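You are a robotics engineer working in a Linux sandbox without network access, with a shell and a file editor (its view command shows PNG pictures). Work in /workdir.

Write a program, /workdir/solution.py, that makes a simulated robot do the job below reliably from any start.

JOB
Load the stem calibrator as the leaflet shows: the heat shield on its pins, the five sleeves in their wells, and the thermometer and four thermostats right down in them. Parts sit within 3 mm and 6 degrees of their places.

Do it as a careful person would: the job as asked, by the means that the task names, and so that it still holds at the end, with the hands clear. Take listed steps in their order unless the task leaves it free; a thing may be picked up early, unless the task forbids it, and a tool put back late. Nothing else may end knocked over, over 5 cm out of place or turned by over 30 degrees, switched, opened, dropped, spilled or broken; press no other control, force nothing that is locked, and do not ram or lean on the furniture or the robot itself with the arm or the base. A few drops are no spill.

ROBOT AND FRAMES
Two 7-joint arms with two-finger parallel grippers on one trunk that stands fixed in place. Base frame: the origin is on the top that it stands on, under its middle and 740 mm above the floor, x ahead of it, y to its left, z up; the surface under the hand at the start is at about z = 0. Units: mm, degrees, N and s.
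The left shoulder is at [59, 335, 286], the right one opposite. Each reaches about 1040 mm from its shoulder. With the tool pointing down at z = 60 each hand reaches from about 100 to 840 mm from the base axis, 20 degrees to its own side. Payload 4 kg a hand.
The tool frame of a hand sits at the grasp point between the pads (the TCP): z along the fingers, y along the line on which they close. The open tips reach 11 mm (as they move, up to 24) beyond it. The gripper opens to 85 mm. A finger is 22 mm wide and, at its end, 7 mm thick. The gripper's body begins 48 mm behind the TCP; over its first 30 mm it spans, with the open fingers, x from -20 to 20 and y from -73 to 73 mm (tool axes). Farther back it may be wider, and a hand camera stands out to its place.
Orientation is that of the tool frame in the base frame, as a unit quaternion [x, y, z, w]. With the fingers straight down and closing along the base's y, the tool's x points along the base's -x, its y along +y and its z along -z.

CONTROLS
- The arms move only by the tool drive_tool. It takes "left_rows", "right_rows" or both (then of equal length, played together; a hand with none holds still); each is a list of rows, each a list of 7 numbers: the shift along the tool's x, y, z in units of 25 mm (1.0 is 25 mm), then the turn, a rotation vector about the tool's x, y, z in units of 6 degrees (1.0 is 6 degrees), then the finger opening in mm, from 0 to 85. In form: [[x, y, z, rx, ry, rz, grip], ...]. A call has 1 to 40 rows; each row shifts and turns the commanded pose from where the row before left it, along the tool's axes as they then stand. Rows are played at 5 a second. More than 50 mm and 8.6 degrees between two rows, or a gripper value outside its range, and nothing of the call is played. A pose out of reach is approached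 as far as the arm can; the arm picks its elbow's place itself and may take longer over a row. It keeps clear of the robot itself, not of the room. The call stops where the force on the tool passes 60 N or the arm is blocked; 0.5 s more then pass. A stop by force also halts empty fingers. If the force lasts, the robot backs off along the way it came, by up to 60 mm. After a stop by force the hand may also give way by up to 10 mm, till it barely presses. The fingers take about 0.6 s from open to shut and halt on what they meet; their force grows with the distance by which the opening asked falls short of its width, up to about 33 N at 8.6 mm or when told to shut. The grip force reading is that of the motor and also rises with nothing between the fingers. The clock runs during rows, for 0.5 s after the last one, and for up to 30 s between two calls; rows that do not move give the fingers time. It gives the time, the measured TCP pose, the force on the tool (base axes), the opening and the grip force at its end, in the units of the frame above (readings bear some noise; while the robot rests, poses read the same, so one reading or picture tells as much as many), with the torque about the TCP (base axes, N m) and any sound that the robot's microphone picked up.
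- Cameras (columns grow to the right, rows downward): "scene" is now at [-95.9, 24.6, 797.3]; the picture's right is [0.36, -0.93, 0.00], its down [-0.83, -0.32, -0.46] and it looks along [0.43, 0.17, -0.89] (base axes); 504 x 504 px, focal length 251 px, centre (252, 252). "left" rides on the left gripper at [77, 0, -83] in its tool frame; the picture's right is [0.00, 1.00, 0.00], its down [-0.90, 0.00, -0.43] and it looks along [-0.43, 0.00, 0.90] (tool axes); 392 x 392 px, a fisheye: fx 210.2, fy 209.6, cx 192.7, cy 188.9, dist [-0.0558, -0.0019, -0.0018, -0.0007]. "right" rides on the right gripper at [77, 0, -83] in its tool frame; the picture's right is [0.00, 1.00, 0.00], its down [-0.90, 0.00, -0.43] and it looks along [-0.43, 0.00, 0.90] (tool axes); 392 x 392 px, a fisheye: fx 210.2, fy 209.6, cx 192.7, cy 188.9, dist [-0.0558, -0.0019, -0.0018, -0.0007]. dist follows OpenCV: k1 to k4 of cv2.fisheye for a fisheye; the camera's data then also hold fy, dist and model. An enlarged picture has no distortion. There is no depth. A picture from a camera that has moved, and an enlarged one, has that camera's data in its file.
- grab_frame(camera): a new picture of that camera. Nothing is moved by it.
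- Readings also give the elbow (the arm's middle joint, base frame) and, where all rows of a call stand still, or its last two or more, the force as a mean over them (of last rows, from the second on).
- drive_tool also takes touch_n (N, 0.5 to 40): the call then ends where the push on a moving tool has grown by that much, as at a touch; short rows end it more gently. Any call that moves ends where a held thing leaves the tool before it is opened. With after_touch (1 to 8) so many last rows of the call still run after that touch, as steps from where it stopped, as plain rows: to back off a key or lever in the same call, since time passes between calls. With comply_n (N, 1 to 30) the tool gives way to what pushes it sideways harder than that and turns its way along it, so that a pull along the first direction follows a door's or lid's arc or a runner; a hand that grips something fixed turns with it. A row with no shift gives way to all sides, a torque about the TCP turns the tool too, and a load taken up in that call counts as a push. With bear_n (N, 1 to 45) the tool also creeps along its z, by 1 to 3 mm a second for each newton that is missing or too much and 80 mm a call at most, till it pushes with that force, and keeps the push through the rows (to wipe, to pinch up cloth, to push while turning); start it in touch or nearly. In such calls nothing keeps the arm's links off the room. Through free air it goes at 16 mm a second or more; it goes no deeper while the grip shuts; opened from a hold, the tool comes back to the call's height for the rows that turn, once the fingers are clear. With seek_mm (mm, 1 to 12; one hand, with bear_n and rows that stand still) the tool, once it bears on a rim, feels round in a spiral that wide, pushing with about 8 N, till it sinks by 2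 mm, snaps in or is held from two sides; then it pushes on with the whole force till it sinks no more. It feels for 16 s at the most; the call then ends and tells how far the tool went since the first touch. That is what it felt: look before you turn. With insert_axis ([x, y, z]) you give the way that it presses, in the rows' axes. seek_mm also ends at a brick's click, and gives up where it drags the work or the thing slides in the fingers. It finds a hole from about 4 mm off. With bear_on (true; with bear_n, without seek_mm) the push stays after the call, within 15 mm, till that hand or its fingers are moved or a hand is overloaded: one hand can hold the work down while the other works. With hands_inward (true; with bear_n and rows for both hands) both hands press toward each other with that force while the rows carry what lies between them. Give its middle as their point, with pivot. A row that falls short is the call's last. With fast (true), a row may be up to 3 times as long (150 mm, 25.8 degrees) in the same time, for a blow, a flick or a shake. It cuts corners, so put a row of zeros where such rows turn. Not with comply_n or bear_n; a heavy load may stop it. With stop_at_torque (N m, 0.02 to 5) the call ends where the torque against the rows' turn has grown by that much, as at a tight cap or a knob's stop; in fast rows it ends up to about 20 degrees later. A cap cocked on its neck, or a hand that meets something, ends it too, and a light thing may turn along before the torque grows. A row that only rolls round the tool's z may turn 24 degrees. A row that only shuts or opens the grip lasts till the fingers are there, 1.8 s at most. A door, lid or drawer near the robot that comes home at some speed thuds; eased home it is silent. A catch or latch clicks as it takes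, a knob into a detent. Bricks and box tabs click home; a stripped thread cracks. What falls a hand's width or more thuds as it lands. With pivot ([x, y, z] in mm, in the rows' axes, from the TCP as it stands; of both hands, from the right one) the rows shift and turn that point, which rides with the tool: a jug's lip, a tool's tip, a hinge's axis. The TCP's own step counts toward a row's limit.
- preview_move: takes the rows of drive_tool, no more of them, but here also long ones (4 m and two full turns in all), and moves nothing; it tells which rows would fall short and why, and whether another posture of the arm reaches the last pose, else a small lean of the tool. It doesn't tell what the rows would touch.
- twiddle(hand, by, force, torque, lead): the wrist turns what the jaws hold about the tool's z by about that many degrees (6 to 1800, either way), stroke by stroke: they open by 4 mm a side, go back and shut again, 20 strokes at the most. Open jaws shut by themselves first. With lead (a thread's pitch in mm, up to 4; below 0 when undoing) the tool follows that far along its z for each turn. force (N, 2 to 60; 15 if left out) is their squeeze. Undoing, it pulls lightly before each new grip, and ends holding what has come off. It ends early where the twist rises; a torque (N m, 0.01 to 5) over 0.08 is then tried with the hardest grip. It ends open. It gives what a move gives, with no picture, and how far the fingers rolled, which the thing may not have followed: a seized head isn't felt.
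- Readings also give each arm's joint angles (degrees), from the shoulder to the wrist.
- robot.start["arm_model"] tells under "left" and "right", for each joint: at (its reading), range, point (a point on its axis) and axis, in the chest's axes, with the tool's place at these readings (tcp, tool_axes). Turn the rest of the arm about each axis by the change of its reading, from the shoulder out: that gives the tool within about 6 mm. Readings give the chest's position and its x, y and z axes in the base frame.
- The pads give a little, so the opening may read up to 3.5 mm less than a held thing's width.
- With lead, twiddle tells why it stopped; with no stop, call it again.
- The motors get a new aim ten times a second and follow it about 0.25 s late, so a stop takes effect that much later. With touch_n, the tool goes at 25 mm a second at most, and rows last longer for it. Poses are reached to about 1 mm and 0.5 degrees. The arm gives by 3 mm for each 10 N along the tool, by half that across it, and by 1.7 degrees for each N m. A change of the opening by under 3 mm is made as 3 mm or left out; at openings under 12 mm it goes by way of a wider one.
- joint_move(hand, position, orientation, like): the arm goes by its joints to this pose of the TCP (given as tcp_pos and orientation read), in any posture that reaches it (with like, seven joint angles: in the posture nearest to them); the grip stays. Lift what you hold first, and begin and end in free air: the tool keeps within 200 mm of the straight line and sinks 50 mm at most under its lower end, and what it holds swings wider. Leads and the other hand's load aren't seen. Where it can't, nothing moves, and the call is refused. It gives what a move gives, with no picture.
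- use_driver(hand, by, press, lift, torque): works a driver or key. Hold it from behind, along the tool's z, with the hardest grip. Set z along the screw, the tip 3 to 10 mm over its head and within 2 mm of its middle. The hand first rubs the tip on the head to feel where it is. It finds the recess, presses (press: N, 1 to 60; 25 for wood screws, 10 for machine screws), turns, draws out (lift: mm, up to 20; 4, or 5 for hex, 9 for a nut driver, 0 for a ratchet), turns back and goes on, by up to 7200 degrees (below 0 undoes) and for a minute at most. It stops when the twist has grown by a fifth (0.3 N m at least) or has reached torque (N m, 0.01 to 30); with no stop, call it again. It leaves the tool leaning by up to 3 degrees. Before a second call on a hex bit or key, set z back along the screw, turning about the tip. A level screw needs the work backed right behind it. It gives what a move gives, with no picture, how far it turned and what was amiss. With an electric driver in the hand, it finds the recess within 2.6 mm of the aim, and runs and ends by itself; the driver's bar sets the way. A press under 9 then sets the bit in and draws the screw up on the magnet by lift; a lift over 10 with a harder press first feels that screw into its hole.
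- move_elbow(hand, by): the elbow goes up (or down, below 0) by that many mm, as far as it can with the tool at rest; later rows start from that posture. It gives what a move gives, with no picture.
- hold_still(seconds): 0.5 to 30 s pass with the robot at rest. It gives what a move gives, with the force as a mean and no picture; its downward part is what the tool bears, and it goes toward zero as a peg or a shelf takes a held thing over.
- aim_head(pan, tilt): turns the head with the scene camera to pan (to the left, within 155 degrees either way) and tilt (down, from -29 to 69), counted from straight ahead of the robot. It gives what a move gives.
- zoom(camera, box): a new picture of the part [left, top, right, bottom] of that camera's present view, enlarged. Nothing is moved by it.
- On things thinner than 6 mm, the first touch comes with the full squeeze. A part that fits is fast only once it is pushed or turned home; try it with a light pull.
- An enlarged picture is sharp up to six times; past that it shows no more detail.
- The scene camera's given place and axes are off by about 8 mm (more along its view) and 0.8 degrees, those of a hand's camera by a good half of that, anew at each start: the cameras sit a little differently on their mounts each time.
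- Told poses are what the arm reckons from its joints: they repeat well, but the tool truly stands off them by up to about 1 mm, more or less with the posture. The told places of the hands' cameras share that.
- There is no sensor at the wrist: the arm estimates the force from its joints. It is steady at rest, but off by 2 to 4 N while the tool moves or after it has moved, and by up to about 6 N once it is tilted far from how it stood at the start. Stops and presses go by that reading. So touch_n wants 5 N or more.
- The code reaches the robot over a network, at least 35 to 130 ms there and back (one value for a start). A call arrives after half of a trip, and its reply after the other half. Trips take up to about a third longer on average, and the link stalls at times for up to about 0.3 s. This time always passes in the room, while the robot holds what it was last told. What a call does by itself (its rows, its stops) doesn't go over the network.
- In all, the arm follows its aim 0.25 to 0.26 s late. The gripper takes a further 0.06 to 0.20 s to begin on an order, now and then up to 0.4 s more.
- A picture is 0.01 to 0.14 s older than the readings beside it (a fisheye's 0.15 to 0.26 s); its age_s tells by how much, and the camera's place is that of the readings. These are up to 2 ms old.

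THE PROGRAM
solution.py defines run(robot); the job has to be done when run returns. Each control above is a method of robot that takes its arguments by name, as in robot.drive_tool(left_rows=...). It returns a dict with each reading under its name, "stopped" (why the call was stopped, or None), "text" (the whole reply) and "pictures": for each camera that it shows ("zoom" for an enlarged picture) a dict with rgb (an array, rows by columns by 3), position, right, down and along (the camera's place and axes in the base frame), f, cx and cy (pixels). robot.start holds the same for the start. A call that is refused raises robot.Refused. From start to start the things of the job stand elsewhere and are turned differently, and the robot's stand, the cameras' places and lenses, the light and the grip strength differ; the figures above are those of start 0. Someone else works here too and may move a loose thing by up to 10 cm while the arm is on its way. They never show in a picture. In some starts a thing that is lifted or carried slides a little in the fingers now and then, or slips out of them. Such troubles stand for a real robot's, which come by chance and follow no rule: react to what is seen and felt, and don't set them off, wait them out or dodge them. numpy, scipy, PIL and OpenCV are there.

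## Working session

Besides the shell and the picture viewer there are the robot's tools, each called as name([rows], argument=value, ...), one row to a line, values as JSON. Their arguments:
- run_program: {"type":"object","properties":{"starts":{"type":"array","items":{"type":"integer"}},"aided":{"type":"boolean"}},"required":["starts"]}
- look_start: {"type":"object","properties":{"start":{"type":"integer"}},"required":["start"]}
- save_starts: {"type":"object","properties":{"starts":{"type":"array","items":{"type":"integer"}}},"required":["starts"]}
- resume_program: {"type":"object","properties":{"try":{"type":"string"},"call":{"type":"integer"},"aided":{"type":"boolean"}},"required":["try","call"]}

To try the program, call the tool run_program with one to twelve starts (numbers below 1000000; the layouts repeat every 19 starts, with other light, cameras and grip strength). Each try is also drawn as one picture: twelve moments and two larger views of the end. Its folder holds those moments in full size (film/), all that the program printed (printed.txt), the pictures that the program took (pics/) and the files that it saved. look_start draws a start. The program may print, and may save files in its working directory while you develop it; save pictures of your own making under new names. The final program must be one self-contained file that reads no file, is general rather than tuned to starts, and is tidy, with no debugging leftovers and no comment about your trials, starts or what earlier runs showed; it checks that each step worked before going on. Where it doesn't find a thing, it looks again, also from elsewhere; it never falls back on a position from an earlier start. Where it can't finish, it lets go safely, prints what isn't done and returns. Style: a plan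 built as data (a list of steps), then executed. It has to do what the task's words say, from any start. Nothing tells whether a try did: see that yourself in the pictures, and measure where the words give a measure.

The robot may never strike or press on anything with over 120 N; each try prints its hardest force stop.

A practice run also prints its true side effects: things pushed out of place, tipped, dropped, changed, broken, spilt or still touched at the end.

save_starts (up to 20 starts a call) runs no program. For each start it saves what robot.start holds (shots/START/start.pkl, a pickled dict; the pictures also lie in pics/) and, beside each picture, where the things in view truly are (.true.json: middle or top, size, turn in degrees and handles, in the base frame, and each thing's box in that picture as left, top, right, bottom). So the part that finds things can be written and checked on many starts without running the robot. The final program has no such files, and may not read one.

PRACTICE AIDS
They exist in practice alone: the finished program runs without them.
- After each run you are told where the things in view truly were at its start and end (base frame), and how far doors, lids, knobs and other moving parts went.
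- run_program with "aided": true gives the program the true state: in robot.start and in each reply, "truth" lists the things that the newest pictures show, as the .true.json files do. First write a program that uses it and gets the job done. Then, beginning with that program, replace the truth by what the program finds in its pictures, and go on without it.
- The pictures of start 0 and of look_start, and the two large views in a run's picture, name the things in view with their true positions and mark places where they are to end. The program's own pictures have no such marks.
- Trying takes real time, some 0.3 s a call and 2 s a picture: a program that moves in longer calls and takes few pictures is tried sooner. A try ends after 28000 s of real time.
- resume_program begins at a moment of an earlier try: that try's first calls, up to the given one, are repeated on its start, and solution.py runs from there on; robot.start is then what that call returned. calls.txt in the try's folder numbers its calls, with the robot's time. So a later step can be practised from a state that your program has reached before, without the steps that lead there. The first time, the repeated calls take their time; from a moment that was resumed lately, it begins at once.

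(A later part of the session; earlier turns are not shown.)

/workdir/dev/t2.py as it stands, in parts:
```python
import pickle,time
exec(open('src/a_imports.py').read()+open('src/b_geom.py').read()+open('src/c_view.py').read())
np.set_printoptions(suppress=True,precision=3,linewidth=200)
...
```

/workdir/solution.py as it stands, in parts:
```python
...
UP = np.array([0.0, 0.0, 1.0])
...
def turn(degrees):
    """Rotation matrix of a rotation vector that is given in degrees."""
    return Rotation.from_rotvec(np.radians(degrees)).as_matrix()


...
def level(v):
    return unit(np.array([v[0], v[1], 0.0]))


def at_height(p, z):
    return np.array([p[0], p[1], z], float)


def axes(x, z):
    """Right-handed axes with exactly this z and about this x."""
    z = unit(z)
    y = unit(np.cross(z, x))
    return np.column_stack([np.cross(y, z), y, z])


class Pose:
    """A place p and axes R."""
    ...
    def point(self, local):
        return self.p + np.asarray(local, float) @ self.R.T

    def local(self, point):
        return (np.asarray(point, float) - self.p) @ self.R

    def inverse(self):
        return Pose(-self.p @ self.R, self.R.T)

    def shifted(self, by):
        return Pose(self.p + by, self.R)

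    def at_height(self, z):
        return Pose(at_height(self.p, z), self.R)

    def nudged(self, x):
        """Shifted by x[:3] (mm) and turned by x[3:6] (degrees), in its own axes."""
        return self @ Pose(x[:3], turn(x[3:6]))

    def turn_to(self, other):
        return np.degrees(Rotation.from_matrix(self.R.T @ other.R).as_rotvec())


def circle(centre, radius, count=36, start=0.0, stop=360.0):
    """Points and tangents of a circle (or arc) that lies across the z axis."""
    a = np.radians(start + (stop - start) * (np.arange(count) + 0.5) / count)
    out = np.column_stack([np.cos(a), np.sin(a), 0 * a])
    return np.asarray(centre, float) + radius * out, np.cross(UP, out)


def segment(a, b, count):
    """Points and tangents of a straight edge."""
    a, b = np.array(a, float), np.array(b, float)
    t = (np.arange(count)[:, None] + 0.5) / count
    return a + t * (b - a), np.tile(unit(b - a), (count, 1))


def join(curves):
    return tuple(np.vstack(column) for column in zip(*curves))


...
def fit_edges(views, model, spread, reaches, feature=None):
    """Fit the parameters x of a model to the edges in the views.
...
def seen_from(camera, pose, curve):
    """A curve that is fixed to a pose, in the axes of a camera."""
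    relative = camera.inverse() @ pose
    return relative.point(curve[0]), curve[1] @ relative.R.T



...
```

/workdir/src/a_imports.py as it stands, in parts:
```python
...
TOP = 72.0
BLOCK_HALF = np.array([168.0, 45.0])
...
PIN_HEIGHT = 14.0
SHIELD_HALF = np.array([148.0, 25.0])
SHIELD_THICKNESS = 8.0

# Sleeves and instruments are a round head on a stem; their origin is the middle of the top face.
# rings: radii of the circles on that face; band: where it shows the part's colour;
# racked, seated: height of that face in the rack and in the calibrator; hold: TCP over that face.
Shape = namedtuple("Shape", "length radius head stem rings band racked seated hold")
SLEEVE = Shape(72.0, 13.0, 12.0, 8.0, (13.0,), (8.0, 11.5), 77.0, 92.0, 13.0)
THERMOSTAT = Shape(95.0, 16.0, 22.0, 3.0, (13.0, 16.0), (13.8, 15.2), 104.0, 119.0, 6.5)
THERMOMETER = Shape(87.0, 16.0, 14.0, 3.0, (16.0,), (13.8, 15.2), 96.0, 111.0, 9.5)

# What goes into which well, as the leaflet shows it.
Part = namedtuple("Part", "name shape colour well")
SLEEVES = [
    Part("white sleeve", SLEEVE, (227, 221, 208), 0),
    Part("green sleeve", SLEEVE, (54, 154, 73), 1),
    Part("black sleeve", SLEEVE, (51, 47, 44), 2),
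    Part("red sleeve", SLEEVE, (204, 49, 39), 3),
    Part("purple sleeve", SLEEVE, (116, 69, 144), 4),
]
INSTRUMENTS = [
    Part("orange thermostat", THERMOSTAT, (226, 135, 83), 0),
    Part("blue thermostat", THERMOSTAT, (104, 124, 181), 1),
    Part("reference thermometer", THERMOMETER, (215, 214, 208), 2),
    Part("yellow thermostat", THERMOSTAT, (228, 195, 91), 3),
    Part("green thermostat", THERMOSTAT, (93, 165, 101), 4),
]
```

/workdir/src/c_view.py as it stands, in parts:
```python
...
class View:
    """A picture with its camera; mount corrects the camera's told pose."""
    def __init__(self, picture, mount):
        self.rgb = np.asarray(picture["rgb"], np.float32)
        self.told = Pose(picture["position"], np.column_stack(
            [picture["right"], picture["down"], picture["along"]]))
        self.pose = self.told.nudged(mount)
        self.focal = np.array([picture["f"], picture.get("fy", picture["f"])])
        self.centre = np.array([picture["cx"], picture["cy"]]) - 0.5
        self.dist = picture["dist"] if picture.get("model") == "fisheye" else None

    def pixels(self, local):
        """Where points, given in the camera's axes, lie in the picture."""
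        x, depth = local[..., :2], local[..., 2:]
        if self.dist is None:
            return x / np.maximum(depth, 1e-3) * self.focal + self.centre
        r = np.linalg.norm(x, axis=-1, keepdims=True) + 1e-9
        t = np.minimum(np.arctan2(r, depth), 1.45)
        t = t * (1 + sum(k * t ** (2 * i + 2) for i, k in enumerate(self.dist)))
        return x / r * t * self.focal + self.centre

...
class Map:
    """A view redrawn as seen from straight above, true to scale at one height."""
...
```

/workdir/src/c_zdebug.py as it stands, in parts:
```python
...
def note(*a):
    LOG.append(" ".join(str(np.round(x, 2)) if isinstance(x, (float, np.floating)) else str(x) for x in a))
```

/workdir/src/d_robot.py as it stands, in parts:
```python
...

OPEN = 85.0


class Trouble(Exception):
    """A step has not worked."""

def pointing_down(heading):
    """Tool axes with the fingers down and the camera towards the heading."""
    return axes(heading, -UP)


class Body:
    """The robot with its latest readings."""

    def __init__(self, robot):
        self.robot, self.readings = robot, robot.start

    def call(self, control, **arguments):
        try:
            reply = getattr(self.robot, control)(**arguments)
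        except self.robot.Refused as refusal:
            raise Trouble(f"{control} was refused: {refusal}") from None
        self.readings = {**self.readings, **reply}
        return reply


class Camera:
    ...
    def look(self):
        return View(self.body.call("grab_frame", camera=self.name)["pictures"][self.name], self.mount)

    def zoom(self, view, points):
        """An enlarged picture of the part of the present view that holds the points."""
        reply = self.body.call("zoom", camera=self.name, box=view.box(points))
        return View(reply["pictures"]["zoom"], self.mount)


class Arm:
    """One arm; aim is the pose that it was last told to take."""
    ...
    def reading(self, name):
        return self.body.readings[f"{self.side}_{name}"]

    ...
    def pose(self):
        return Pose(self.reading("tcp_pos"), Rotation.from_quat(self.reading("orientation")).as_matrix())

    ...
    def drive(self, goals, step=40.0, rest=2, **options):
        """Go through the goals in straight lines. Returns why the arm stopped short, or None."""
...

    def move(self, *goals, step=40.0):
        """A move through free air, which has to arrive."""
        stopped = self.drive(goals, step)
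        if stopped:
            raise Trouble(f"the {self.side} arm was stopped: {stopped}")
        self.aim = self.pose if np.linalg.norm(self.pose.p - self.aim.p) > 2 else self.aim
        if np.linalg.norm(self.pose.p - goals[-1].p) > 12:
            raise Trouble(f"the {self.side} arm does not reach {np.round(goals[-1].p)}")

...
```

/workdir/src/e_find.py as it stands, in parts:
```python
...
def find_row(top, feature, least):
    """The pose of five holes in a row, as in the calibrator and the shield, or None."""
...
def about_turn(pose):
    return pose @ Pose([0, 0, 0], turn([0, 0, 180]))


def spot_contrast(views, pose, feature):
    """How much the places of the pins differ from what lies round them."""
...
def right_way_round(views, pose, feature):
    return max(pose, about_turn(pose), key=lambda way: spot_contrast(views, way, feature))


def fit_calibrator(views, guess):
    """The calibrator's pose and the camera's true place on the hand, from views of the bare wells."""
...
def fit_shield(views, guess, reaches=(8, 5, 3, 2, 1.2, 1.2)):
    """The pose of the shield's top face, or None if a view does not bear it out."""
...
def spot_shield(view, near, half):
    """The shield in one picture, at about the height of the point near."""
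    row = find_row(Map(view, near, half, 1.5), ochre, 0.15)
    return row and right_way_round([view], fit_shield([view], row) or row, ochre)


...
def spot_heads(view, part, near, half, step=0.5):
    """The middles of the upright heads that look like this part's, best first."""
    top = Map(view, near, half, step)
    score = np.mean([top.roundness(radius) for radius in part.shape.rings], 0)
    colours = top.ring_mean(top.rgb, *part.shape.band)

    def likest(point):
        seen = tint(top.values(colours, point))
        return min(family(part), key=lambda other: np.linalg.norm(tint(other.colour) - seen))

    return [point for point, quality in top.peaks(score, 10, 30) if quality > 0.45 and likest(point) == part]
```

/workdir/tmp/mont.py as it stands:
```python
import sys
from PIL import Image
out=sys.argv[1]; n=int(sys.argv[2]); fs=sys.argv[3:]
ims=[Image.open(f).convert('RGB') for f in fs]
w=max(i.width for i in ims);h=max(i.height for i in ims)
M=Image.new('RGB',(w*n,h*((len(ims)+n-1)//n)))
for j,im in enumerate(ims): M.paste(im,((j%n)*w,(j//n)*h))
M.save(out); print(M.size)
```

View /workdir/tmp/a.png

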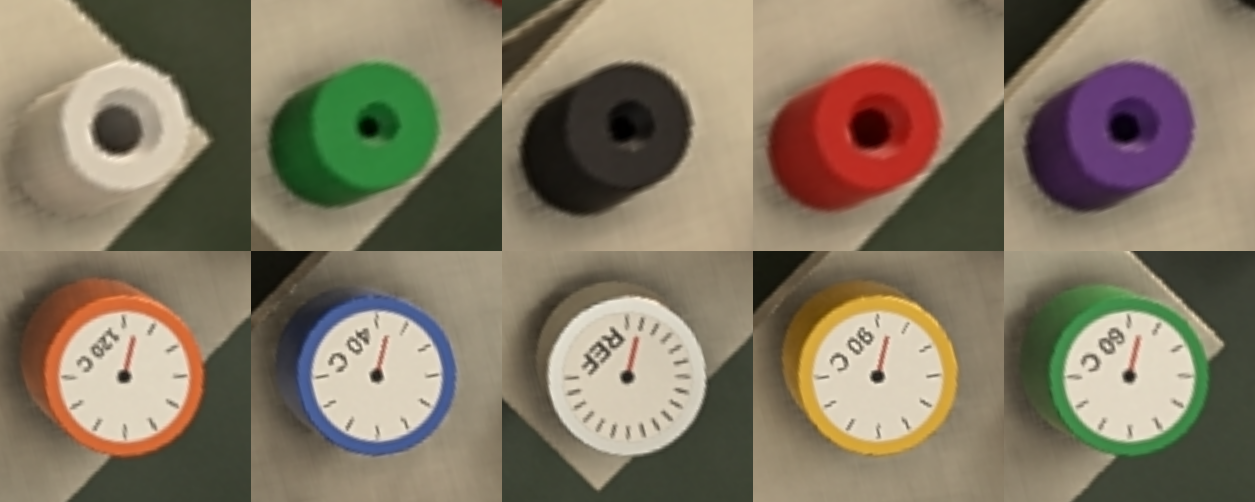

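```bash
cd /workdir && python - <<'EOF'
s=open('src/a_imports.py').read()
i=s.index("# Sleeves and instruments are")
s=s[:i]+'''# Sleeves and instruments are a round head on a stem; their origin is the middle of the top face.
# radius, head: the head's radius and height; stem: the stem's radius; rings: radii of the
# circles on the top face; band: where that face shows the colour; racked, seated: its height
# in the rack and in the calibrator; hold: how far above it the TCP is in a grasp.
Part = namedtuple("Part", "name colour well length radius head stem rings band racked seated hold")


def sleeve(name, colour, well, mouth):
    return Part(name, colour, well, 72.0, 13.0, 12.0, 8.0, (13.0, mouth), (8.5, 11.5), 77.0, 92.0, 13.0)


def thermostat(name, colour, well, stem):
    return Part(name, colour, well, 95.0, 16.0, 22.0, stem, (16.0, 13.0, 1.6), (13.8, 15.2), 104.0, 119.0, 6.5)


def thermometer(name, colour, well, stem):
    return Part(name, colour, well, 87.0, 16.0, 14.0, stem, (16.0, 1.6), (13.8, 15.2), 96.0, 111.0, 9.5)


# What goes into which well, as the leaflet shows it.
SLEEVES = [
    sleeve("white sleeve", (227, 221, 208), well=0, mouth=7.3),
    sleeve("green sleeve", (54, 154, 73), well=1, mouth=4.4),
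    sleeve("black sleeve", (51, 47, 44), well=2, mouth=5.0),
    sleeve("red sleeve", (204, 49, 39), well=3, mouth=6.6),
    sleeve("purple sleeve", (116, 69, 144), well=4, mouth=5.6),
]
INSTRUMENTS = [
    thermostat("orange thermostat", (226, 135, 83), well=0, stem=4.5),
    thermostat("blue thermostat", (104, 124, 181), well=1, stem=1.8),
    thermometer("reference thermometer", (215, 214, 208), well=2, stem=2.3),
    thermostat("yellow thermostat", (228, 195, 91), well=3, stem=3.8),
    thermostat("green thermostat", (93, 165, 101), well=4, stem=3.0),
]
'''
open('src/a_imports.py','w').write(s)
s=open('src/e_find.py').read()
s=s.replace("part.shape.","part.").replace("quality > 0.45","quality > 0.5")
open('src/e_find.py','w').write(s)
s=open('src/d_robot.py').read()
i=s.index("    def move(self")
s=s[:i]+'''    def miss(self, goal):
        return np.linalg.norm(self.pose.p - goal.p), np.linalg.norm(self.pose.turn_to(goal))

    def move(self, *goals, step=40.0, within=12.0):
        """A move through free air, which has to arrive."""
        stopped = self.drive(goals, step)
        if stopped:
            raise Trouble(f"the {self.side} arm was stopped: {stopped}")
        distance, angle = self.miss(goals[-1])
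        if distance > 1.5 or angle > 0.8:
            self.aim = self.pose
        if distance > within:
            raise Trouble(f"the {self.side} arm does not reach {np.round(goals[-1].p)}")

    def settle(self, goal):
        """Come to the goal as closely as the arm can."""
        self.move(goal, step=15.0)
        for _ in range(2):
            distance, angle = self.miss(goal)
            if distance < 0.65 and angle < 0.5:
                return
            self.move(Pose(self.aim.p + goal.p - self.pose.p, goal.R), step=15.0)

    def travel(self, goal, over=CLEAR, **options):
        """Up, across and down to the goal, with the TCP no lower than over on the way."""
        height = max(self.aim.p[2], goal.p[2], over)
        self.move(self.aim.at_height(height), goal.at_height(height), goal, **options)

    def feel(self, goal, step=2.5):
        """Go slowly to the goal, or until something is touched. Returns whether it was."""
        return self.drive([goal], step, rest=1, touch_n=7) is not None

    def reaches(self, *goals):
        rows = self.rows(goals, step=150.0, spin_step=30.0)
        text = self.body.call("preview_move", **{f"{self.side}_rows": rows})["text"]
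        note("preview", text)
        return "short" not in text

    def fingers(self, opening):
        self.grip = opening
        self.drive([], rest=5)

    def grasp(self, width):
        """Shut on a thing of this width. Returns whether it is held."""
        self.fingers(width - 16)
        return self.holds(width)

    def holds(self, width):
        return abs(self.reading("gripper_width") - width) < 4

    def look_at(self, point, heading, offset):
        """A picture from where the point lies at this offset from the TCP, or as near to that as can be."""
        R = pointing_down(heading)
        self.travel(Pose(point - R @ offset, R), within=np.inf)
        return self.camera.look()

    def park(self):
        """Go out of the way, with the joints in the middle of their ranges."""
        place, joints = HOMES[self.side]
        home = Pose(place, pointing_down(np.array([1.0, 0.0, 0.0])))
        if self.miss(home)[0] > 10:
            self.travel(Pose(home.p, self.aim.R), within=np.inf)
        self.body.call("joint_move", hand=self.side, position=list(place), like=list(joints),
                       orientation=Rotation.from_matrix(home.R).as_quat().tolist())
        self.aim = self.pose
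'''
s=s.replace("OPEN = 85.0\n",'''OPEN = 85.0
CLEAR = 150.0  # height of the TCP from which an empty hand passes over the calibrator and the racks
HOMES = {"left": ((350.0, 520.0, 390.0), (0.0, 4.0, 35.0, 89.0, -2.0, 87.0, 37.0)),
         "right": ((300.0, -300.0, 400.0), (25.0, -11.0, 14.0, 99.0, 2.0, 92.0, -12.0))}
''')
s=s.replace("class Body:",'''def finger_reach(opening):
    """How far the fingertips stand beyond the TCP."""
    return np.interp(opening, [26, 32, 50, 60, 70, 85], [23.9, 23.4, 20.9, 18.7, 16.2, 10.6])


def mirrored(x, y, z):
    return [(x, y, z), (x, -y, z), (-x, y, z), (-x, -y, z)]


def fingertips(opening):
    return mirrored(11, opening / 2, finger_reach(opening)) + mirrored(11, opening / 2 + 7, finger_reach(opening))


def knuckles(opening):
    return mirrored(20, opening / 2 + 30.5, -31)


class Body:''')
open('src/d_robot.py','w').write(s)
EOF
cat > src/f_job.py <<'EOF'


# ---------------------------------------------------------------- the job

HEAD_AIMS = [(15, 62), (-30, 55), (60, 55), (15, 40)]
# Views of the wells that calibrate a hand's camera: turn of the hand, place of the wells from the TCP.
CALIBRATION_VIEWS = [(0, (-20, 0, 130)), (45, (20, 0, 100)), (0, (20, 40, 100)),
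                     (0, (20, -40, 100)), (-45, (20, 0, 100))]
SHIELD_OPENING = 58.0


class Job:
    def __init__(self, robot):
        self.body = Body(robot)
        self.head = Camera(self.body, "scene")
        self.left, self.right = Arm(self.body, "left"), Arm(self.body, "right")
        self.block = None  # the calibrator, as last measured
        self.blocks = {}   # the calibrator as each arm reckons it
        self.places = {}   # where the shield and each part were last seen

    @property
    def heading(self):
        """The way along the wells that leads away from the robot."""
        way = self.block.R[:, 0]
        return way if way @ self.block.p > 0 else -way

    def floor(self, points):
        """The height of the bench or the calibrator under each point."""
        over = (np.abs(self.block.local(points)[..., :2]) < BLOCK_HALF + 2).all(-1)
        return np.where(over, TOP, 0.0)

    # ---- looking about

    def park(self):
        self.right.park()
        self.left.park()

    def overviews(self):
        """Wide pictures from the head, each with the point of the bench in its middle."""
        for pan, tilt in HEAD_AIMS:
            self.body.call("aim_head", pan=pan, tilt=tilt)
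            view = self.head.look()
            ray = view.pose.R[:, 2]
            middle = view.pose.p - ray * view.pose.p[2] / ray[2]
            yield self.head.zoom(view, circle(middle, 420)[0]), middle

    def find_calibrator(self):
        for view, middle in self.overviews():
            self.block = find_row(Map(view, at_height(middle, TOP), 450, 1.5), pale, 0.7)
            if self.block:
                self.block = self.block.at_height(TOP)
                self.places["shield"] = spot_shield(view, at_height(middle, 15), 450)
                return
        raise Trouble("the calibrator is not to be seen")

    def calibrate(self, side):
        """Measure the calibrator with one hand's camera, and that camera's place on the hand."""
        arm = getattr(self, side)
        views = []
        for angle, offset in CALIBRATION_VIEWS:
            views.append(arm.look_at(self.block.p, turn([0, 0, angle]) @ self.heading, offset))
        for view in views:
            guess = find_row(Map(view, self.block.p, 170, 1.0), pale, 0.4)
            if guess:
                block, mount, quality = fit_calibrator(views, guess.at_height(TOP))
                note("calibrate", side, block.p, block.R[:, 0], mount, quality)
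                if quality > 0.6:
                    break
        else:
            raise Trouble(f"the {side} camera does not make out the wells")
        arm.camera.mount = mount
        views = [view.remounted(mount) for view in views]
        note("pins", spot_contrast(views, block, pale), spot_contrast(views, about_turn(block), pale))
        self.block = self.blocks[side] = right_way_round(views, block, pale)

    # ---- the shield

    def shield_guesses(self):
        if self.places["shield"]:
            yield self.places["shield"].p
        self.park()
        for view, middle in self.overviews():
            for height in (15, TOP + 15):
                shield = spot_shield(view, at_height(middle, height), 450)
                if shield:
                    yield shield.p

    def find_shield(self):
        """The shield's pose, from two pictures of the right hand."""
        arm = self.right
        for guess in self.shield_guesses():
            for _ in range(3):
                first = arm.look_at(guess, self.heading, (30, 40, 140))
                rough = spot_shield(first, guess, 280)
                if not rough:
                    break
                second = arm.look_at(rough.p, self.heading, (20, -30, 110))
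                shield = fit_shield([first, second], rough)
                if shield:
                    self.places["shield"] = right_way_round([first, second], shield, ochre)
                    return self.places["shield"]
                guess = rough.p
        raise Trouble("the shield is not to be seen")

    def shield_grasps(self, shield):
        """Grasps across the shield that keep the hand off the bench and the calibrator, best first."""
        along = shield.R[:, 0] * np.sign(shield.R[:, 0] @ self.heading)
        width = 2 * SHIELD_HALF[1]
        tips = fingertips(width) + fingertips(SHIELD_OPENING)
        options = [(lean, u) for lean in (0, 4, -4, 7, -7, 10, -10) for u in (0, 25, -25, 50, -50)]
        for lean, u in sorted(options, key=lambda option: 12 * abs(option[0]) + abs(option[1])):
            R = axes(along, -shield.R[:, 2]) @ turn([lean, 0, 0])
            depth = SHIELD_THICKNESS - 1.5 + SHIELD_HALF[1] * abs(np.sin(np.radians(lean)))
            grasp = Pose(shield.point([u, 0, -depth]) - R[:, 2] * finger_reach(width), R)
            rise = max(0.0, (self.floor(grasp.point(tips)) + 1 - grasp.point(tips)[:, 2]).max())
            grasp = grasp.shifted(rise * UP)
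            wide = grasp.point(knuckles(SHIELD_OPENING))
            if rise < 3.5 and (wide[:, 2] > self.floor(wide) + 2).all():
                note("shield grasp", lean, u, rise)
                yield grasp

    def pick_shield(self, shield):
        arm = self.right
        for grasp, _ in zip(self.shield_grasps(shield), range(4)):
            arm.grip = SHIELD_OPENING
            above = grasp.nudged([0, 0, -70, 0, 0, 0])
            arm.travel(above, over=above.p[2] + 30)
            if not self.shield_still_at(shield):
                raise Trouble("the shield has been moved")
            arm.settle(grasp.nudged([0, 0, -20, 0, 0, 0]))
            arm.feel(grasp)
            note("shield down", arm.pose.p - grasp.p)
            if arm.miss(grasp)[0] < 2.5 and arm.grasp(2 * SHIELD_HALF[1]):
                return arm.pose.inverse() @ shield
            arm.fingers(SHIELD_OPENING)
            arm.move(above)
        raise Trouble("the shield cannot be grasped")

    def shield_still_at(self, shield):
        now = fit_shield([self.right.camera.look()], shield, (3, 2, 1.2))
        return now and np.linalg.norm(now.p - shield.p) < 2.5

    def shield_in_hand(self, held):
        """Where the shield is in the right hand now; held is where it was."""
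        arm = self.right
        if not arm.holds(2 * SHIELD_HALF[1]):
            raise Trouble("the shield has slipped out of the hand")
        view, expected = arm.camera.look(), arm.pose @ held
        shield = fit_shield([view], expected) or spot_shield(view, expected.p, 200)
        if not shield:
            raise Trouble("the shield is not seen in the hand")
        note("held", held.local((arm.pose.inverse() @ shield).p), held.turn_to(arm.pose.inverse() @ shield))
        return arm.pose.inverse() @ shield

    def place_shield(self, held):
        arm, seat = self.right, self.shield_seat()
        lying = arm.pose @ held
        ends = lying.point([[SHIELD_HALF[0], 0, 0], [-SHIELD_HALF[0], 0, 0]])
        near, far = sorted(ends, key=np.linalg.norm)
        off_post = level(far - near) * np.clip(130 - np.linalg.norm(near[:2]), 0, 25)
        lifted = arm.aim.shifted(off_post + 30 * UP)
        arm.move(arm.aim.shifted(8 * UP), lifted, step=10.0)
        over = seat.shifted(45 * UP) @ held.inverse()
        arm.travel(over, over=over.p[2], step=20.0)
        for _ in range(4):
            for gap in (22, 18):
                held = self.shield_in_hand(held)
                arm.settle(seat.shifted((gap - 2) * UP + 2 * UP) @ held.inverse())
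            arm.feel(arm.aim.shifted(-22 * UP), step=2.0)
            height = (arm.pose @ held).p[2] - seat.p[2]
            note("shield placed", seat.local((arm.pose @ held).p), arm.reading("wrist_force"))
            if height < PIN_HEIGHT - 4.5:
                arm.fingers(SHIELD_OPENING + 4)
                arm.move(arm.aim.shifted(50 * UP), step=15.0)
                self.places["shield"] = seat
                return
            arm.move(arm.aim.shifted(15 * UP), step=10.0)
        raise Trouble("the shield does not go onto its pins")

    def shield_seat(self):
        return self.blocks["right"].shifted(SHIELD_THICKNESS * UP)

    def fit_heat_shield(self):
        for _ in range(6):
            shield, seat = self.find_shield(), self.shield_seat()
            note("shield at", shield.p, seat.local(shield.p), seat.turn_to(shield))
            if np.linalg.norm(shield.p - seat.p) < 2 and np.linalg.norm(seat.turn_to(shield)) < 2:
                self.right.park()
                return
            try:
                self.place_shield(self.pick_shield(shield))
            except Trouble as trouble:
                print("trying again:", trouble)
        raise Trouble("the shield is not on its pins")
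EOF
python - <<'EOF'
s=open('/workdir/src/c_view.py').read()
s=s.replace('''    def pixels(self, local):''','''    def remounted(self, mount):
        return View(self.picture, mount)

    def pixels(self, local):''').replace('''        self.rgb = np.asarray(picture["rgb"], np.float32)
''','''        self.picture, self.rgb = picture, np.asarray(picture["rgb"], np.float32)
''')
open('/workdir/src/c_view.py','w').write(s)
EOF
cat > dev/r1.py <<'EOF'

def run(robot):
    job = Job(robot)
    try:
        job.park(); note(job.left.reading('joint angles'), job.left.pose.p, job.right.reading('joint angles'))
        job.find_calibrator()
        job.calibrate("left"); job.left.park()
        job.calibrate("right")
        job.fit_heat_shield()
    finally:
        print("\n".join(LOG))
EOF
cat src/*.py dev/r1.py > solution.py; python -c "import solution"
```

```text
(no output)
```

run_program(starts=[13], aided=true)

```text
start 13: the program ran to its end; ended at 116 s after 65 calls; force stops 0; side effects: none; picture: runs/012_start13/film.png
truly, at the start (base frame, mm): heat shield middle [147.0, 152.0, 14.0], turned -127.0 degrees; green well sleeve middle [426.0, 244.0, 41.0], turned -135.0 degrees; white well sleeve middle [506.0, 323.0, 41.0], turned -135.0 degrees; red well sleeve middle [466.0, 284.0, 41.0], turned -135.0 degrees; black well sleeve middle [452.0, 337.0, 41.0], turned -135.0 degrees; purple well sleeve middle [412.0, 298.0, 41.0], turned -135.0 degrees; reference thermometer middle [30.0, -152.0, 53.0], turned -135.0 degrees; orange stem thermostat middle [70.0, -112.0, 57.0], turned -135.0 degrees; yellow stem thermostat middle [16.0, -98.0, 57.0], turned -135.0 degrees; blue stem thermostat middle [56.0, -59.0, 57.0], turned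 -135.0 degrees; green stem thermostat middle [110.0, -73.0, 57.0], turned -135.0 degrees; calibrator leaflet middle [491.0, 25.0, 133.0], turned -125.0 degrees
truly, at the end (base frame, mm): heat shield middle [262.0, 93.0, 76.0], turned -135.0 degrees; green well sleeve middle [426.0, 244.0, 41.0], turned -135.0 degrees; white well sleeve middle [506.0, 323.0, 41.0], turned -135.0 degrees; red well sleeve middle [466.0, 284.0, 41.0], turned -135.0 degrees; black well sleeve middle [452.0, 337.0, 41.0], turned -135.0 degrees; purple well sleeve middle [412.0, 298.0, 41.0], turned -135.0 degrees; reference thermometer middle [30.0, -152.0, 53.0], turned -135.0 degrees; orange stem thermostat middle [70.0, -112.0, 57.0], turned -135.0 degrees; yellow stem thermostat middle [16.0, -98.0, 57.0], turned -135.0 degrees; blue stem thermostat middle [56.0, -59.0, 57.0], turned -135.0 degrees; green stem thermostat middle [110.0, -73.0, 57.0], turned -135.0 degrees
trying again: the right arm was stopped: stopped in row 7 (right hand): the held thing left the tool; the commanded pose is now the measured one
[-1.8, 4.3, 34.9, 87.4, -2.4, 89.1, 36.8] [350.4 520.  390.2] [22.6, -10.6, 12.3, 98.6, 2.1, 91.6, -10.4]
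fit_shield [  0.04  -0.54   1.63 -11.54   1.71   0.45] [0.94]
calibrate left [262.03  91.64  72.  ] [0.71 0.71 0.  ] [-0.39  3.58  7.73  0.66 -0.22  0.17] 0.97
pins 0.65 0.0
calibrate right [261.95  93.06  72.  ] [0.71 0.71 0.  ] [-6.12  4.24  8.84 -0.48 -0.04  0.25] 0.98
pins 0.61 0.02
fit_shield [  0.49   0.04   4.91 -11.69   1.87  -0.37] [0.93]
fit_shield [ 0.05  0.06  0.42 -0.01 -0.09  0.04] [0.93 0.97]
shield at [146.37 154.34  17.51] [-38.73 124.95 -62.49] [-11.81   0.89   8.31]
shield grasp 0 0 0.0
fit_shield [-0.17 -0.24 -0.12 -0.32  0.11 -0.02] [0.95]
shield down [ 0.31 -0.04  0.7 ]
fit_shield [-0.7  -1.51  0.19 -0.11 -0.    0.43] [0.84]
fit_shield [ 0.01  0.08  0.11 -0.02  0.   -0.02] [0.85 0.95]
shield at [170.1  166.93  17.81] [-13.03 117.15 -62.19] [-0.12 -0.01  9.06]
shield grasp 0 0 0.0
fit_shield [ 0.04 -0.16  0.3  -0.08  0.13 -0.02] [0.98]
shield down [ 0.02 -0.35 -0.01]
fit_shield [-0.15  0.25  0.24 -0.27 -0.33  0.04] [0.57]
held [-0.15  0.25  0.24] [-0.27 -0.33  0.04]
fit_shield [-0.33  0.15  0.43  0.53  0.17 -0.04] [0.73]
held [-0.33  0.15  0.43] [ 0.53  0.17 -0.04]
shield placed [0.15 0.07 0.68] [-0.1, -0.6, -0.5]
fit_shield [-0.07  0.33 -0.71  1.01  0.11  0.29] [0.83]
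fit_shield [-0.03  0.    0.37 -1.85  0.12  0.04] [0.83 0.76]
shield at [262.15  93.73  79.65] [ 0.61  0.33 -0.35] [-0.84  0.22 -0.02]
```

View /workdir/runs/012_start13/film.png

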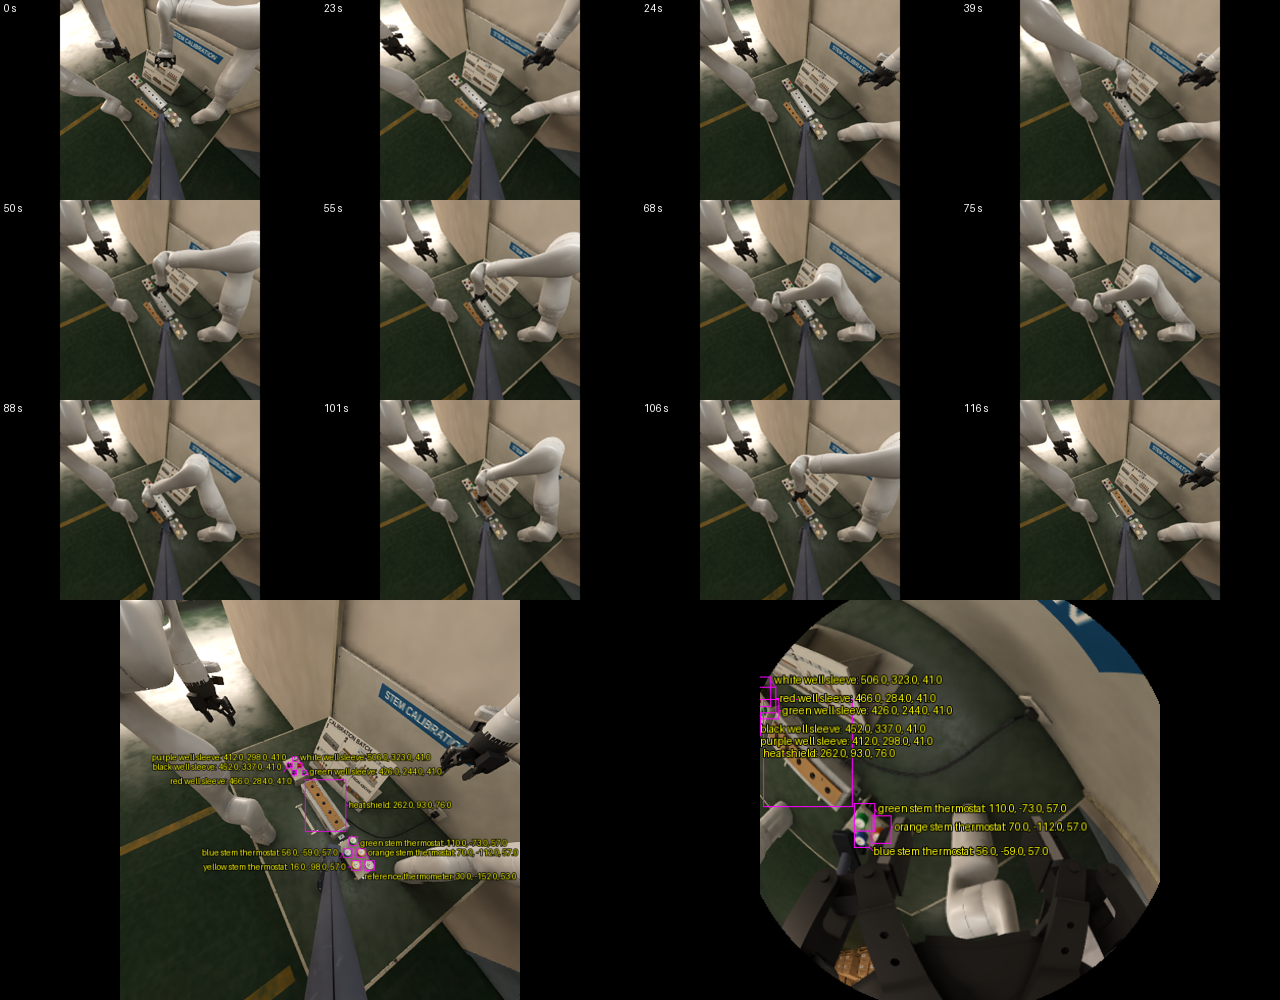

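```bash
cd /workdir && tr '\n' ';' < runs/012_start13/calls.txt; ls runs/012_start13/pics/*.png | xargs -n1 basename | tr '\n' ' '
```

```text
1 3.2 s drive_tool;2 12.9 s joint_move;3 15.5 s drive_tool;4 22.5 s joint_move;5 23.8 s aim_head;6 23.9 s grab_frame;7 23.9 s zoom;8 28.7 s drive_tool;9 28.8 s grab_frame;10 31.4 s drive_tool;11 31.5 s grab_frame;12 34.1 s drive_tool;13 34.2 s grab_frame;14 36.0 s drive_tool;15 36.1 s grab_frame;16 38.7 s drive_tool;17 38.8 s grab_frame;18 43.8 s drive_tool;19 45.1 s joint_move;20 49.5 s drive_tool;21 49.6 s grab_frame;22 52.2 s drive_tool;23 52.4 s grab_frame;24 54.9 s drive_tool;25 55.0 s grab_frame;26 56.8 s drive_tool;27 56.9 s grab_frame;28 59.5 s drive_tool;29 59.6 s grab_frame;30 62.4 s drive_tool;31 62.5 s grab_frame;32 64.4 s drive_tool;33 64.5 s grab_frame;34 66.3 s drive_tool;35 66.4 s grab_frame;36 68.2 s drive_tool;37 69.4 s drive_tool;38 70.6 s drive_tool;39 73.0 s drive_tool;40 74.8 s drive_tool;41 76.8 s drive_tool;42 79.0 s drive_tool;43 79.2 s grab_frame;44 81.2 s drive_tool;45 81.3 s grab_frame;46 83.2 s drive_tool;47 83.3 s grab_frame;48 85.1 s drive_tool;49 87.7 s drive_tool;50 89.5 s drive_tool;51 91.5 s drive_tool;52 94.9 s drive_tool;53 95.0 s grab_frame;54 96.4 s drive_tool;55 96.5 s grab_frame;56 97.7 s drive_tool;57 100.7 s drive_tool;58 102.5 s drive_tool;59 104.3 s drive_tool;60 106.3 s drive_tool;61 106.4 s grab_frame;62 108.3 s drive_tool;63 108.4 s grab_frame;64 112.6 s drive_tool;65 115.7 s joint_move;000_left.png 000_right.png 000_scene.png 008_scene.png 009_zoom.png 011_left.png 014_left.png 016_left.png 018_left.png 021_left.png 027_right.png 029_right.png 032_right.png 034_right.png 036_right.png 039_right.png 041_right.png 043_right.png 053_right.png 056_right.png 058_right.png 066_right.png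 068_right.png 076_right.png 078_right.png 
```

```bash
cd /workdir && cat >> src/e_find.py <<'EOF'


def part_edges(part, eye, whole):
    """The edges of a part that show from the eye, which is given in the part's axes."""
    curves = [circle([0, 0, 0], radius, 36 if radius > 8 else 18) for radius in part.rings if radius > 2]
    if whole:
        bearing, distance = np.degrees(np.arctan2(eye[1], eye[0])), np.hypot(eye[0], eye[1])
        curves.append(circle([0, 0, -part.head], part.radius, 16, bearing - 50, bearing + 50))
        hidden = part.head + 4 + part.radius * (eye[2] + part.head) / (distance - part.radius)
        for side in (1, -1):
            flank = turn([0, 0, bearing + side * np.degrees(np.arccos(part.stem / distance))])[:, 0] * part.stem
            curves.append(segment(flank - hidden * UP, flank - (part.length - 3) * UP, 14))
        curves.append(circle([0, 0, 1 - part.length], part.stem, 16, bearing - 70, bearing + 70))
    return join(curves)


def fit_part(view, part, guess, spread, reaches, whole):
    """A part's pose from its top face or from all of it, and the share of its edges that are seen."""
    def model(x, view):
        pose = guess.nudged([*x, 0])
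        return seen_from(view.pose, pose, part_edges(part, pose.local(view.pose.p), whole))

    x, misses = fit_edges([view], model, spread, reaches)
    return guess.nudged([*x, 0]), (misses < 0.4).mean()
EOF
cat >> src/f_job.py <<'EOF'

    # ---- sleeves and instruments

    def tiles(self):
        """Close pictures from the head, beyond the calibrator's ends first, each with its middle."""
        spots = [(u, v, 0) for v in (0, 250, -250) for u in (290, -290, 0)]
        for pan, tilt in HEAD_AIMS[:2]:
            self.body.call("aim_head", pan=pan, tilt=tilt)
            view = self.head.look()
            for middle in self.block.point(spots):
                yield self.head.zoom(view, circle(middle, 150)[0]), middle

    def survey(self, parts):
        """Find with the head where these parts stand."""
        for view, middle in self.tiles():
            for part in parts:
                heads = spot_heads(view, part, at_height(middle, part.racked), 160)
                if heads and part not in self.places:
                    self.places[part] = heads[0]
            if all(part in self.places for part in parts):
                return
        raise Trouble("not to be seen: " + ", ".join(part.name for part in parts if part not in self.places))

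    def seat(self, part):
        return at_height(self.blocks["left"].point([WELLS[part.well], 0, 0]), part.seated)

    def heading_for(self, part, place):
        """The hand's heading, along the wells if it can be, with which it gets to the part."""
        for angle in (0, -20, 20, -45, 45, -70):
            heading = turn([0, 0, angle]) @ self.heading
            grasp = Pose(place + part.hold * UP, pointing_down(heading))
            if self.left.reaches(grasp.at_height(CLEAR + 20), grasp):
                return heading
        raise Trouble(f"the {part.name} is out of reach")

    def see_standing(self, part, near, heading):
        """The middle of the part's top, if the left hand sees it stand near this point."""
        arm = self.left
        view = arm.look_at(near, heading, (0, 0, 55))
        view = arm.camera.zoom(view, circle(near, 45)[0])
        for head in spot_heads(view, part, near, 35):
            pose, quality = fit_part(view, part, Pose(head, np.eye(3)), [2, 2, 0.1, 0.1, 0.1], (1.5, 0.8), False)
            note("standing", part.name, pose.p - near, quality)
            if quality > 0.5:
                return pose.p
        return None

    def part_in_hand(self, part, held):
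        """Where the part is in the left hand now; held is where it was."""
        arm = self.left
        if not arm.holds(2 * part.radius):
            raise Trouble(f"the {part.name} has slipped out of the hand")
        expected = arm.pose @ held
        outline = np.vstack([circle([0, 0, 0], part.radius + 12)[0], circle([0, 0, -part.length], 25)[0]])
        view = arm.camera.zoom(arm.camera.look(), expected.point(outline))
        pose, quality = fit_part(view, part, expected, [3, 1, 3, 1, 5], (3, 2, 1.2, 0.8, 0.6), True)
        note("in hand", part.name, expected.local(pose.p), expected.turn_to(pose), quality)
        return arm.pose.inverse() @ pose

    def pick_part(self, part, place, heading):
        arm = self.left
        grasp = Pose(place + part.hold * UP, pointing_down(heading))
        arm.settle(grasp.shifted(22 * UP))
        arm.feel(grasp, step=5.0)
        if arm.miss(grasp)[0] > 2.5 or not arm.grasp(2 * part.radius):
            raise Trouble(f"the {part.name} cannot be grasped")
        held = arm.pose.inverse() @ Pose(place, axes(heading, UP))
        arm.move(arm.aim.shifted((CARRY + part.length - place[2]) * UP), step=12.0)
        return held

    def insert_part(self, part, held):
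        arm = self.left
        seat = Pose(self.seat(part), axes(arm.aim.R[:, 0], UP))
        arm.move(seat.at_height(CARRY + part.length) @ held.inverse(), step=25.0)
        held = self.part_in_hand(part, held)
        mouth = TOP + SHIELD_THICKNESS if part in SLEEVES else SLEEVES[0].seated
        arm.settle(seat.at_height(mouth + part.length + 3) @ held.inverse())
        note("aimed", seat.local((arm.pose @ held).point([0, 0, -part.length])), arm.reading("wrist_force"))
        arm.feel(arm.aim.shifted((part.seated - 6 - (arm.pose @ held).p[2]) * UP))
        note("down", seat.local((arm.pose @ held).p), arm.reading("wrist_force"))
        arm.fingers(2 * part.radius + 14)

    def load(self, part):
        arm = self.left
        arm.grip = 2 * part.radius + 14
        heading = self.heading_for(part, self.places[part])
        place = self.see_standing(part, self.places[part], heading)
        self.insert_part(part, self.pick_part(part, place, heading))
        self.see_standing(part, self.seat(part), heading)
EOF
sed -i 's/^SHIELD_OPENING = 58.0/SHIELD_OPENING = 58.0\nCARRY = 128.0  # height of a stem'"'"'s tip while it is carried/' src/f_job.py
python - <<'EOF'
s=open('/workdir/src/f_job.py').read()
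s=s.replace('''        self.block = self.blocks[side] = right_way_round(views, block, pale)
''','''        if not self.blocks:
            self.head.mount[:3] = (block.p - self.block.p) @ self.head.look().told.R
        self.block = self.blocks[side] = right_way_round(views, block, pale)
''')
open('/workdir/src/f_job.py','w').write(s)
EOF
cat > dev/r1.py <<'EOF'

def run(robot):
    job = Job(robot)
    try:
        job.park()
        job.find_calibrator()
        job.calibrate("left"); job.left.park()
        job.calibrate("right")
        job.fit_heat_shield()
        job.survey(SLEEVES + INSTRUMENTS)
        del LOG[:]
        for part in SLEEVES + INSTRUMENTS:
            job.load(part)
        job.park()
    finally:
        print("\n".join(LOG))
EOF
cat src/*.py dev/r1.py > solution.py; python -c "import solution"
```

```text
(no output)
```

run_program(starts=[1], aided=true)

```text
start 1: the program crashed; ended at 332 s after 215 calls; force stops 0; side effects: none; picture: runs/013_start1/film.png
truly, at the start (base frame, mm): heat shield middle [158.0, 147.0, 14.0], turned -133.0 degrees; green well sleeve middle [426.0, 244.0, 41.0], turned -135.0 degrees; white well sleeve middle [506.0, 323.0, 41.0], turned -135.0 degrees; red well sleeve middle [466.0, 284.0, 41.0], turned -135.0 degrees; black well sleeve middle [452.0, 337.0, 41.0], turned -135.0 degrees; purple well sleeve middle [412.0, 298.0, 41.0], turned -135.0 degrees; reference thermometer middle [30.0, -152.0, 53.0], turned -135.0 degrees; orange stem thermostat middle [70.0, -112.0, 57.0], turned -135.0 degrees; yellow stem thermostat middle [16.0, -98.0, 57.0], turned -135.0 degrees; blue stem thermostat middle [56.0, -59.0, 57.0], turned -135.0 degrees; green stem thermostat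 middle [110.0, -73.0, 57.0], turned -135.0 degrees; calibrator leaflet middle [423.0, -88.0, 133.0], turned -118.0 degrees
truly, at the end (base frame, mm): heat shield middle [262.0, 92.0, 76.0], turned -135.0 degrees; green well sleeve middle [301.0, 131.0, 57.0], turned -135.0 degrees; white well sleeve middle [341.0, 171.0, 57.0], turned -135.0 degrees; red well sleeve middle [222.0, 53.0, 57.0], turned -135.0 degrees; black well sleeve middle [262.0, 92.0, 57.0], turned -135.0 degrees; purple well sleeve middle [183.0, 13.0, 57.0], turned -136.0 degrees; reference thermometer middle [30.0, -152.0, 53.0], turned -135.0 degrees; orange stem thermostat middle [342.0, 171.0, 74.0], turned -135.0 degrees; yellow stem thermostat middle [16.0, -98.0, 57.0], turned -135.0 degrees; blue stem thermostat middle [301.0, 131.0, 74.0], turned -135.0 degrees; green stem thermostat middle [110.0, -73.0, 57.0], turned -135.0 degrees; calibrator leaflet middle [423.0, -88.0, 133.0], turned -118.0 degrees
19 -0.38  0.3 ] [-1.6, 1.2, 1.6]
standing white sleeve [ 0.01 -0.22 -0.  ] 0.85
preview every row is in reach
standing green sleeve [-10.53  -2.47   0.  ] 0.8
in hand green sleeve [ 0.57 -0.6  -0.04] [0.07 0.6  0.  ] 0.88
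aimed [ 0.07  0.2  -9.34] [0.1, 1.7, -0.9]
down [ 0.55 -0.2   0.66] [-0.5, 0.4, 0.9]
standing green sleeve [-0.21 -0.36 -0.  ] 0.98
preview every row is in reach
standing black sleeve [-10.99  -3.46  -0.  ] 0.74
in hand black sleeve [-0.14 -0.21 -0.2 ] [0.06 0.31 0.  ] 0.93
aimed [ 0.32  0.02 -9.5 ] [-0.2, 0.8, 0.6]
down [0.13 0.06 0.8 ] [-0.4, 0.4, 0.1]
standing black sleeve [-0.2  -0.72  0.  ] 0.81
preview every row is in reach
standing red sleeve [-10.67  -3.01  -0.  ] 0.7
in hand red sleeve [-0.33  0.44 -0.18] [ 0.16  0.69 -0.  ] 0.89
aimed [-0.63  0.03 -8.88] [-1.1, 2.5, -0.6]
down [-0.03 -0.31  0.72] [-1.7, 1.3, 1.5]
standing red sleeve [-0.32 -0.36 -0.  ] 0.98
preview every row is in reach
standing purple sleeve [-10.49  -3.23  -0.  ] 0.74
in hand purple sleeve [ 0.49 -0.63 -0.24] [0.08 0.7  0.  ] 0.88
aimed [-0.13 -0.48 -9.33] [-0.6, 1.4, -1.1]
down [ 0.29 -0.73  0.97] [0.3, 0.5, 1.2]
standing purple sleeve [ 0.   -0.81  0.  ] 0.98
preview every row is in reach
standing orange thermostat [-5.03 -2.41  0.  ] 0.99
in hand orange thermostat [-0.18 -0.44  0.25] [ 0.36  0.29 -0.  ] 0.81
aimed [  0.09  -0.04 -24.05] [-0.3, 2.3, -1.8]
down [ 0.17 -0.58  2.15] [-0.2, 0.9, 0.5]
standing orange thermostat [-0.15 -0.74  0.01] 0.99
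preview every row is in reach
standing blue thermostat [-5.39 -2.88 -0.  ] 0.99
in hand blue thermostat [-0.05  0.64  0.56] [0.01 0.03 0.  ] 0.94
aimed [  0.02  -0.23 -24.14] [0.4, 1.4, 0.2]
down [-0.35  0.03  2.56] [-0.7, 0.8, 0.8]
standing blue thermostat [-0.77 -1.19  0.  ] 0.99
preview every row is in reach
Traceback (most recent call last):
  File "solution.py", line 913, in run
    job.load(part)
    ~~~~~~~~^^^^^^
  File "solution.py", line 899, in load
    self.insert_part(part, self.pick_part(part, place, heading))
                           ~~~~~~~~~~~~~~^^^^^^^^^^^^^^^^^^^^^^
  File "solution.py", line 873, in pick_part
    grasp = Pose(place + part.hold * UP, pointing_down(heading))
                 ~~~~~~^~~~~~~~~~~~~~~~
TypeError: unsupported operand type(s) for +: 'NoneType' and 'float'
```

```bash
cd /workdir && ls runs/013_start1/pics/*zoom.png | xargs -n1 basename | tr '\n' ' '; f=($(ls runs/013_start1/pics/*zoom.png)); n=${#f[@]}; python tmp/mont.py tmp/a.png 4 ${f[$((n-1))]} ${f[$((n-2))]} ${f[$((n-3))]} ${f[$((n-6))]} ${f[$((n-9))]} ${f[$((n-15))]} ${f[$((n-16))]} ${f[$((n-21))]}
```

```text
009_zoom.png 096_zoom.png 097_zoom.png 102_zoom.png 111_zoom.png 119_zoom.png 123_zoom.png 134_zoom.png 143_zoom.png 147_zoom.png 157_zoom.png 165_zoom.png 170_zoom.png 178_zoom.png 184_zoom.png 189_zoom.png 196_zoom.png 204_zoom.png 208_zoom.png 217_zoom.png 225_zoom.png 229_zoom.png 237_zoom.png 244_zoom.png 248_zoom.png (1568, 784)
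```

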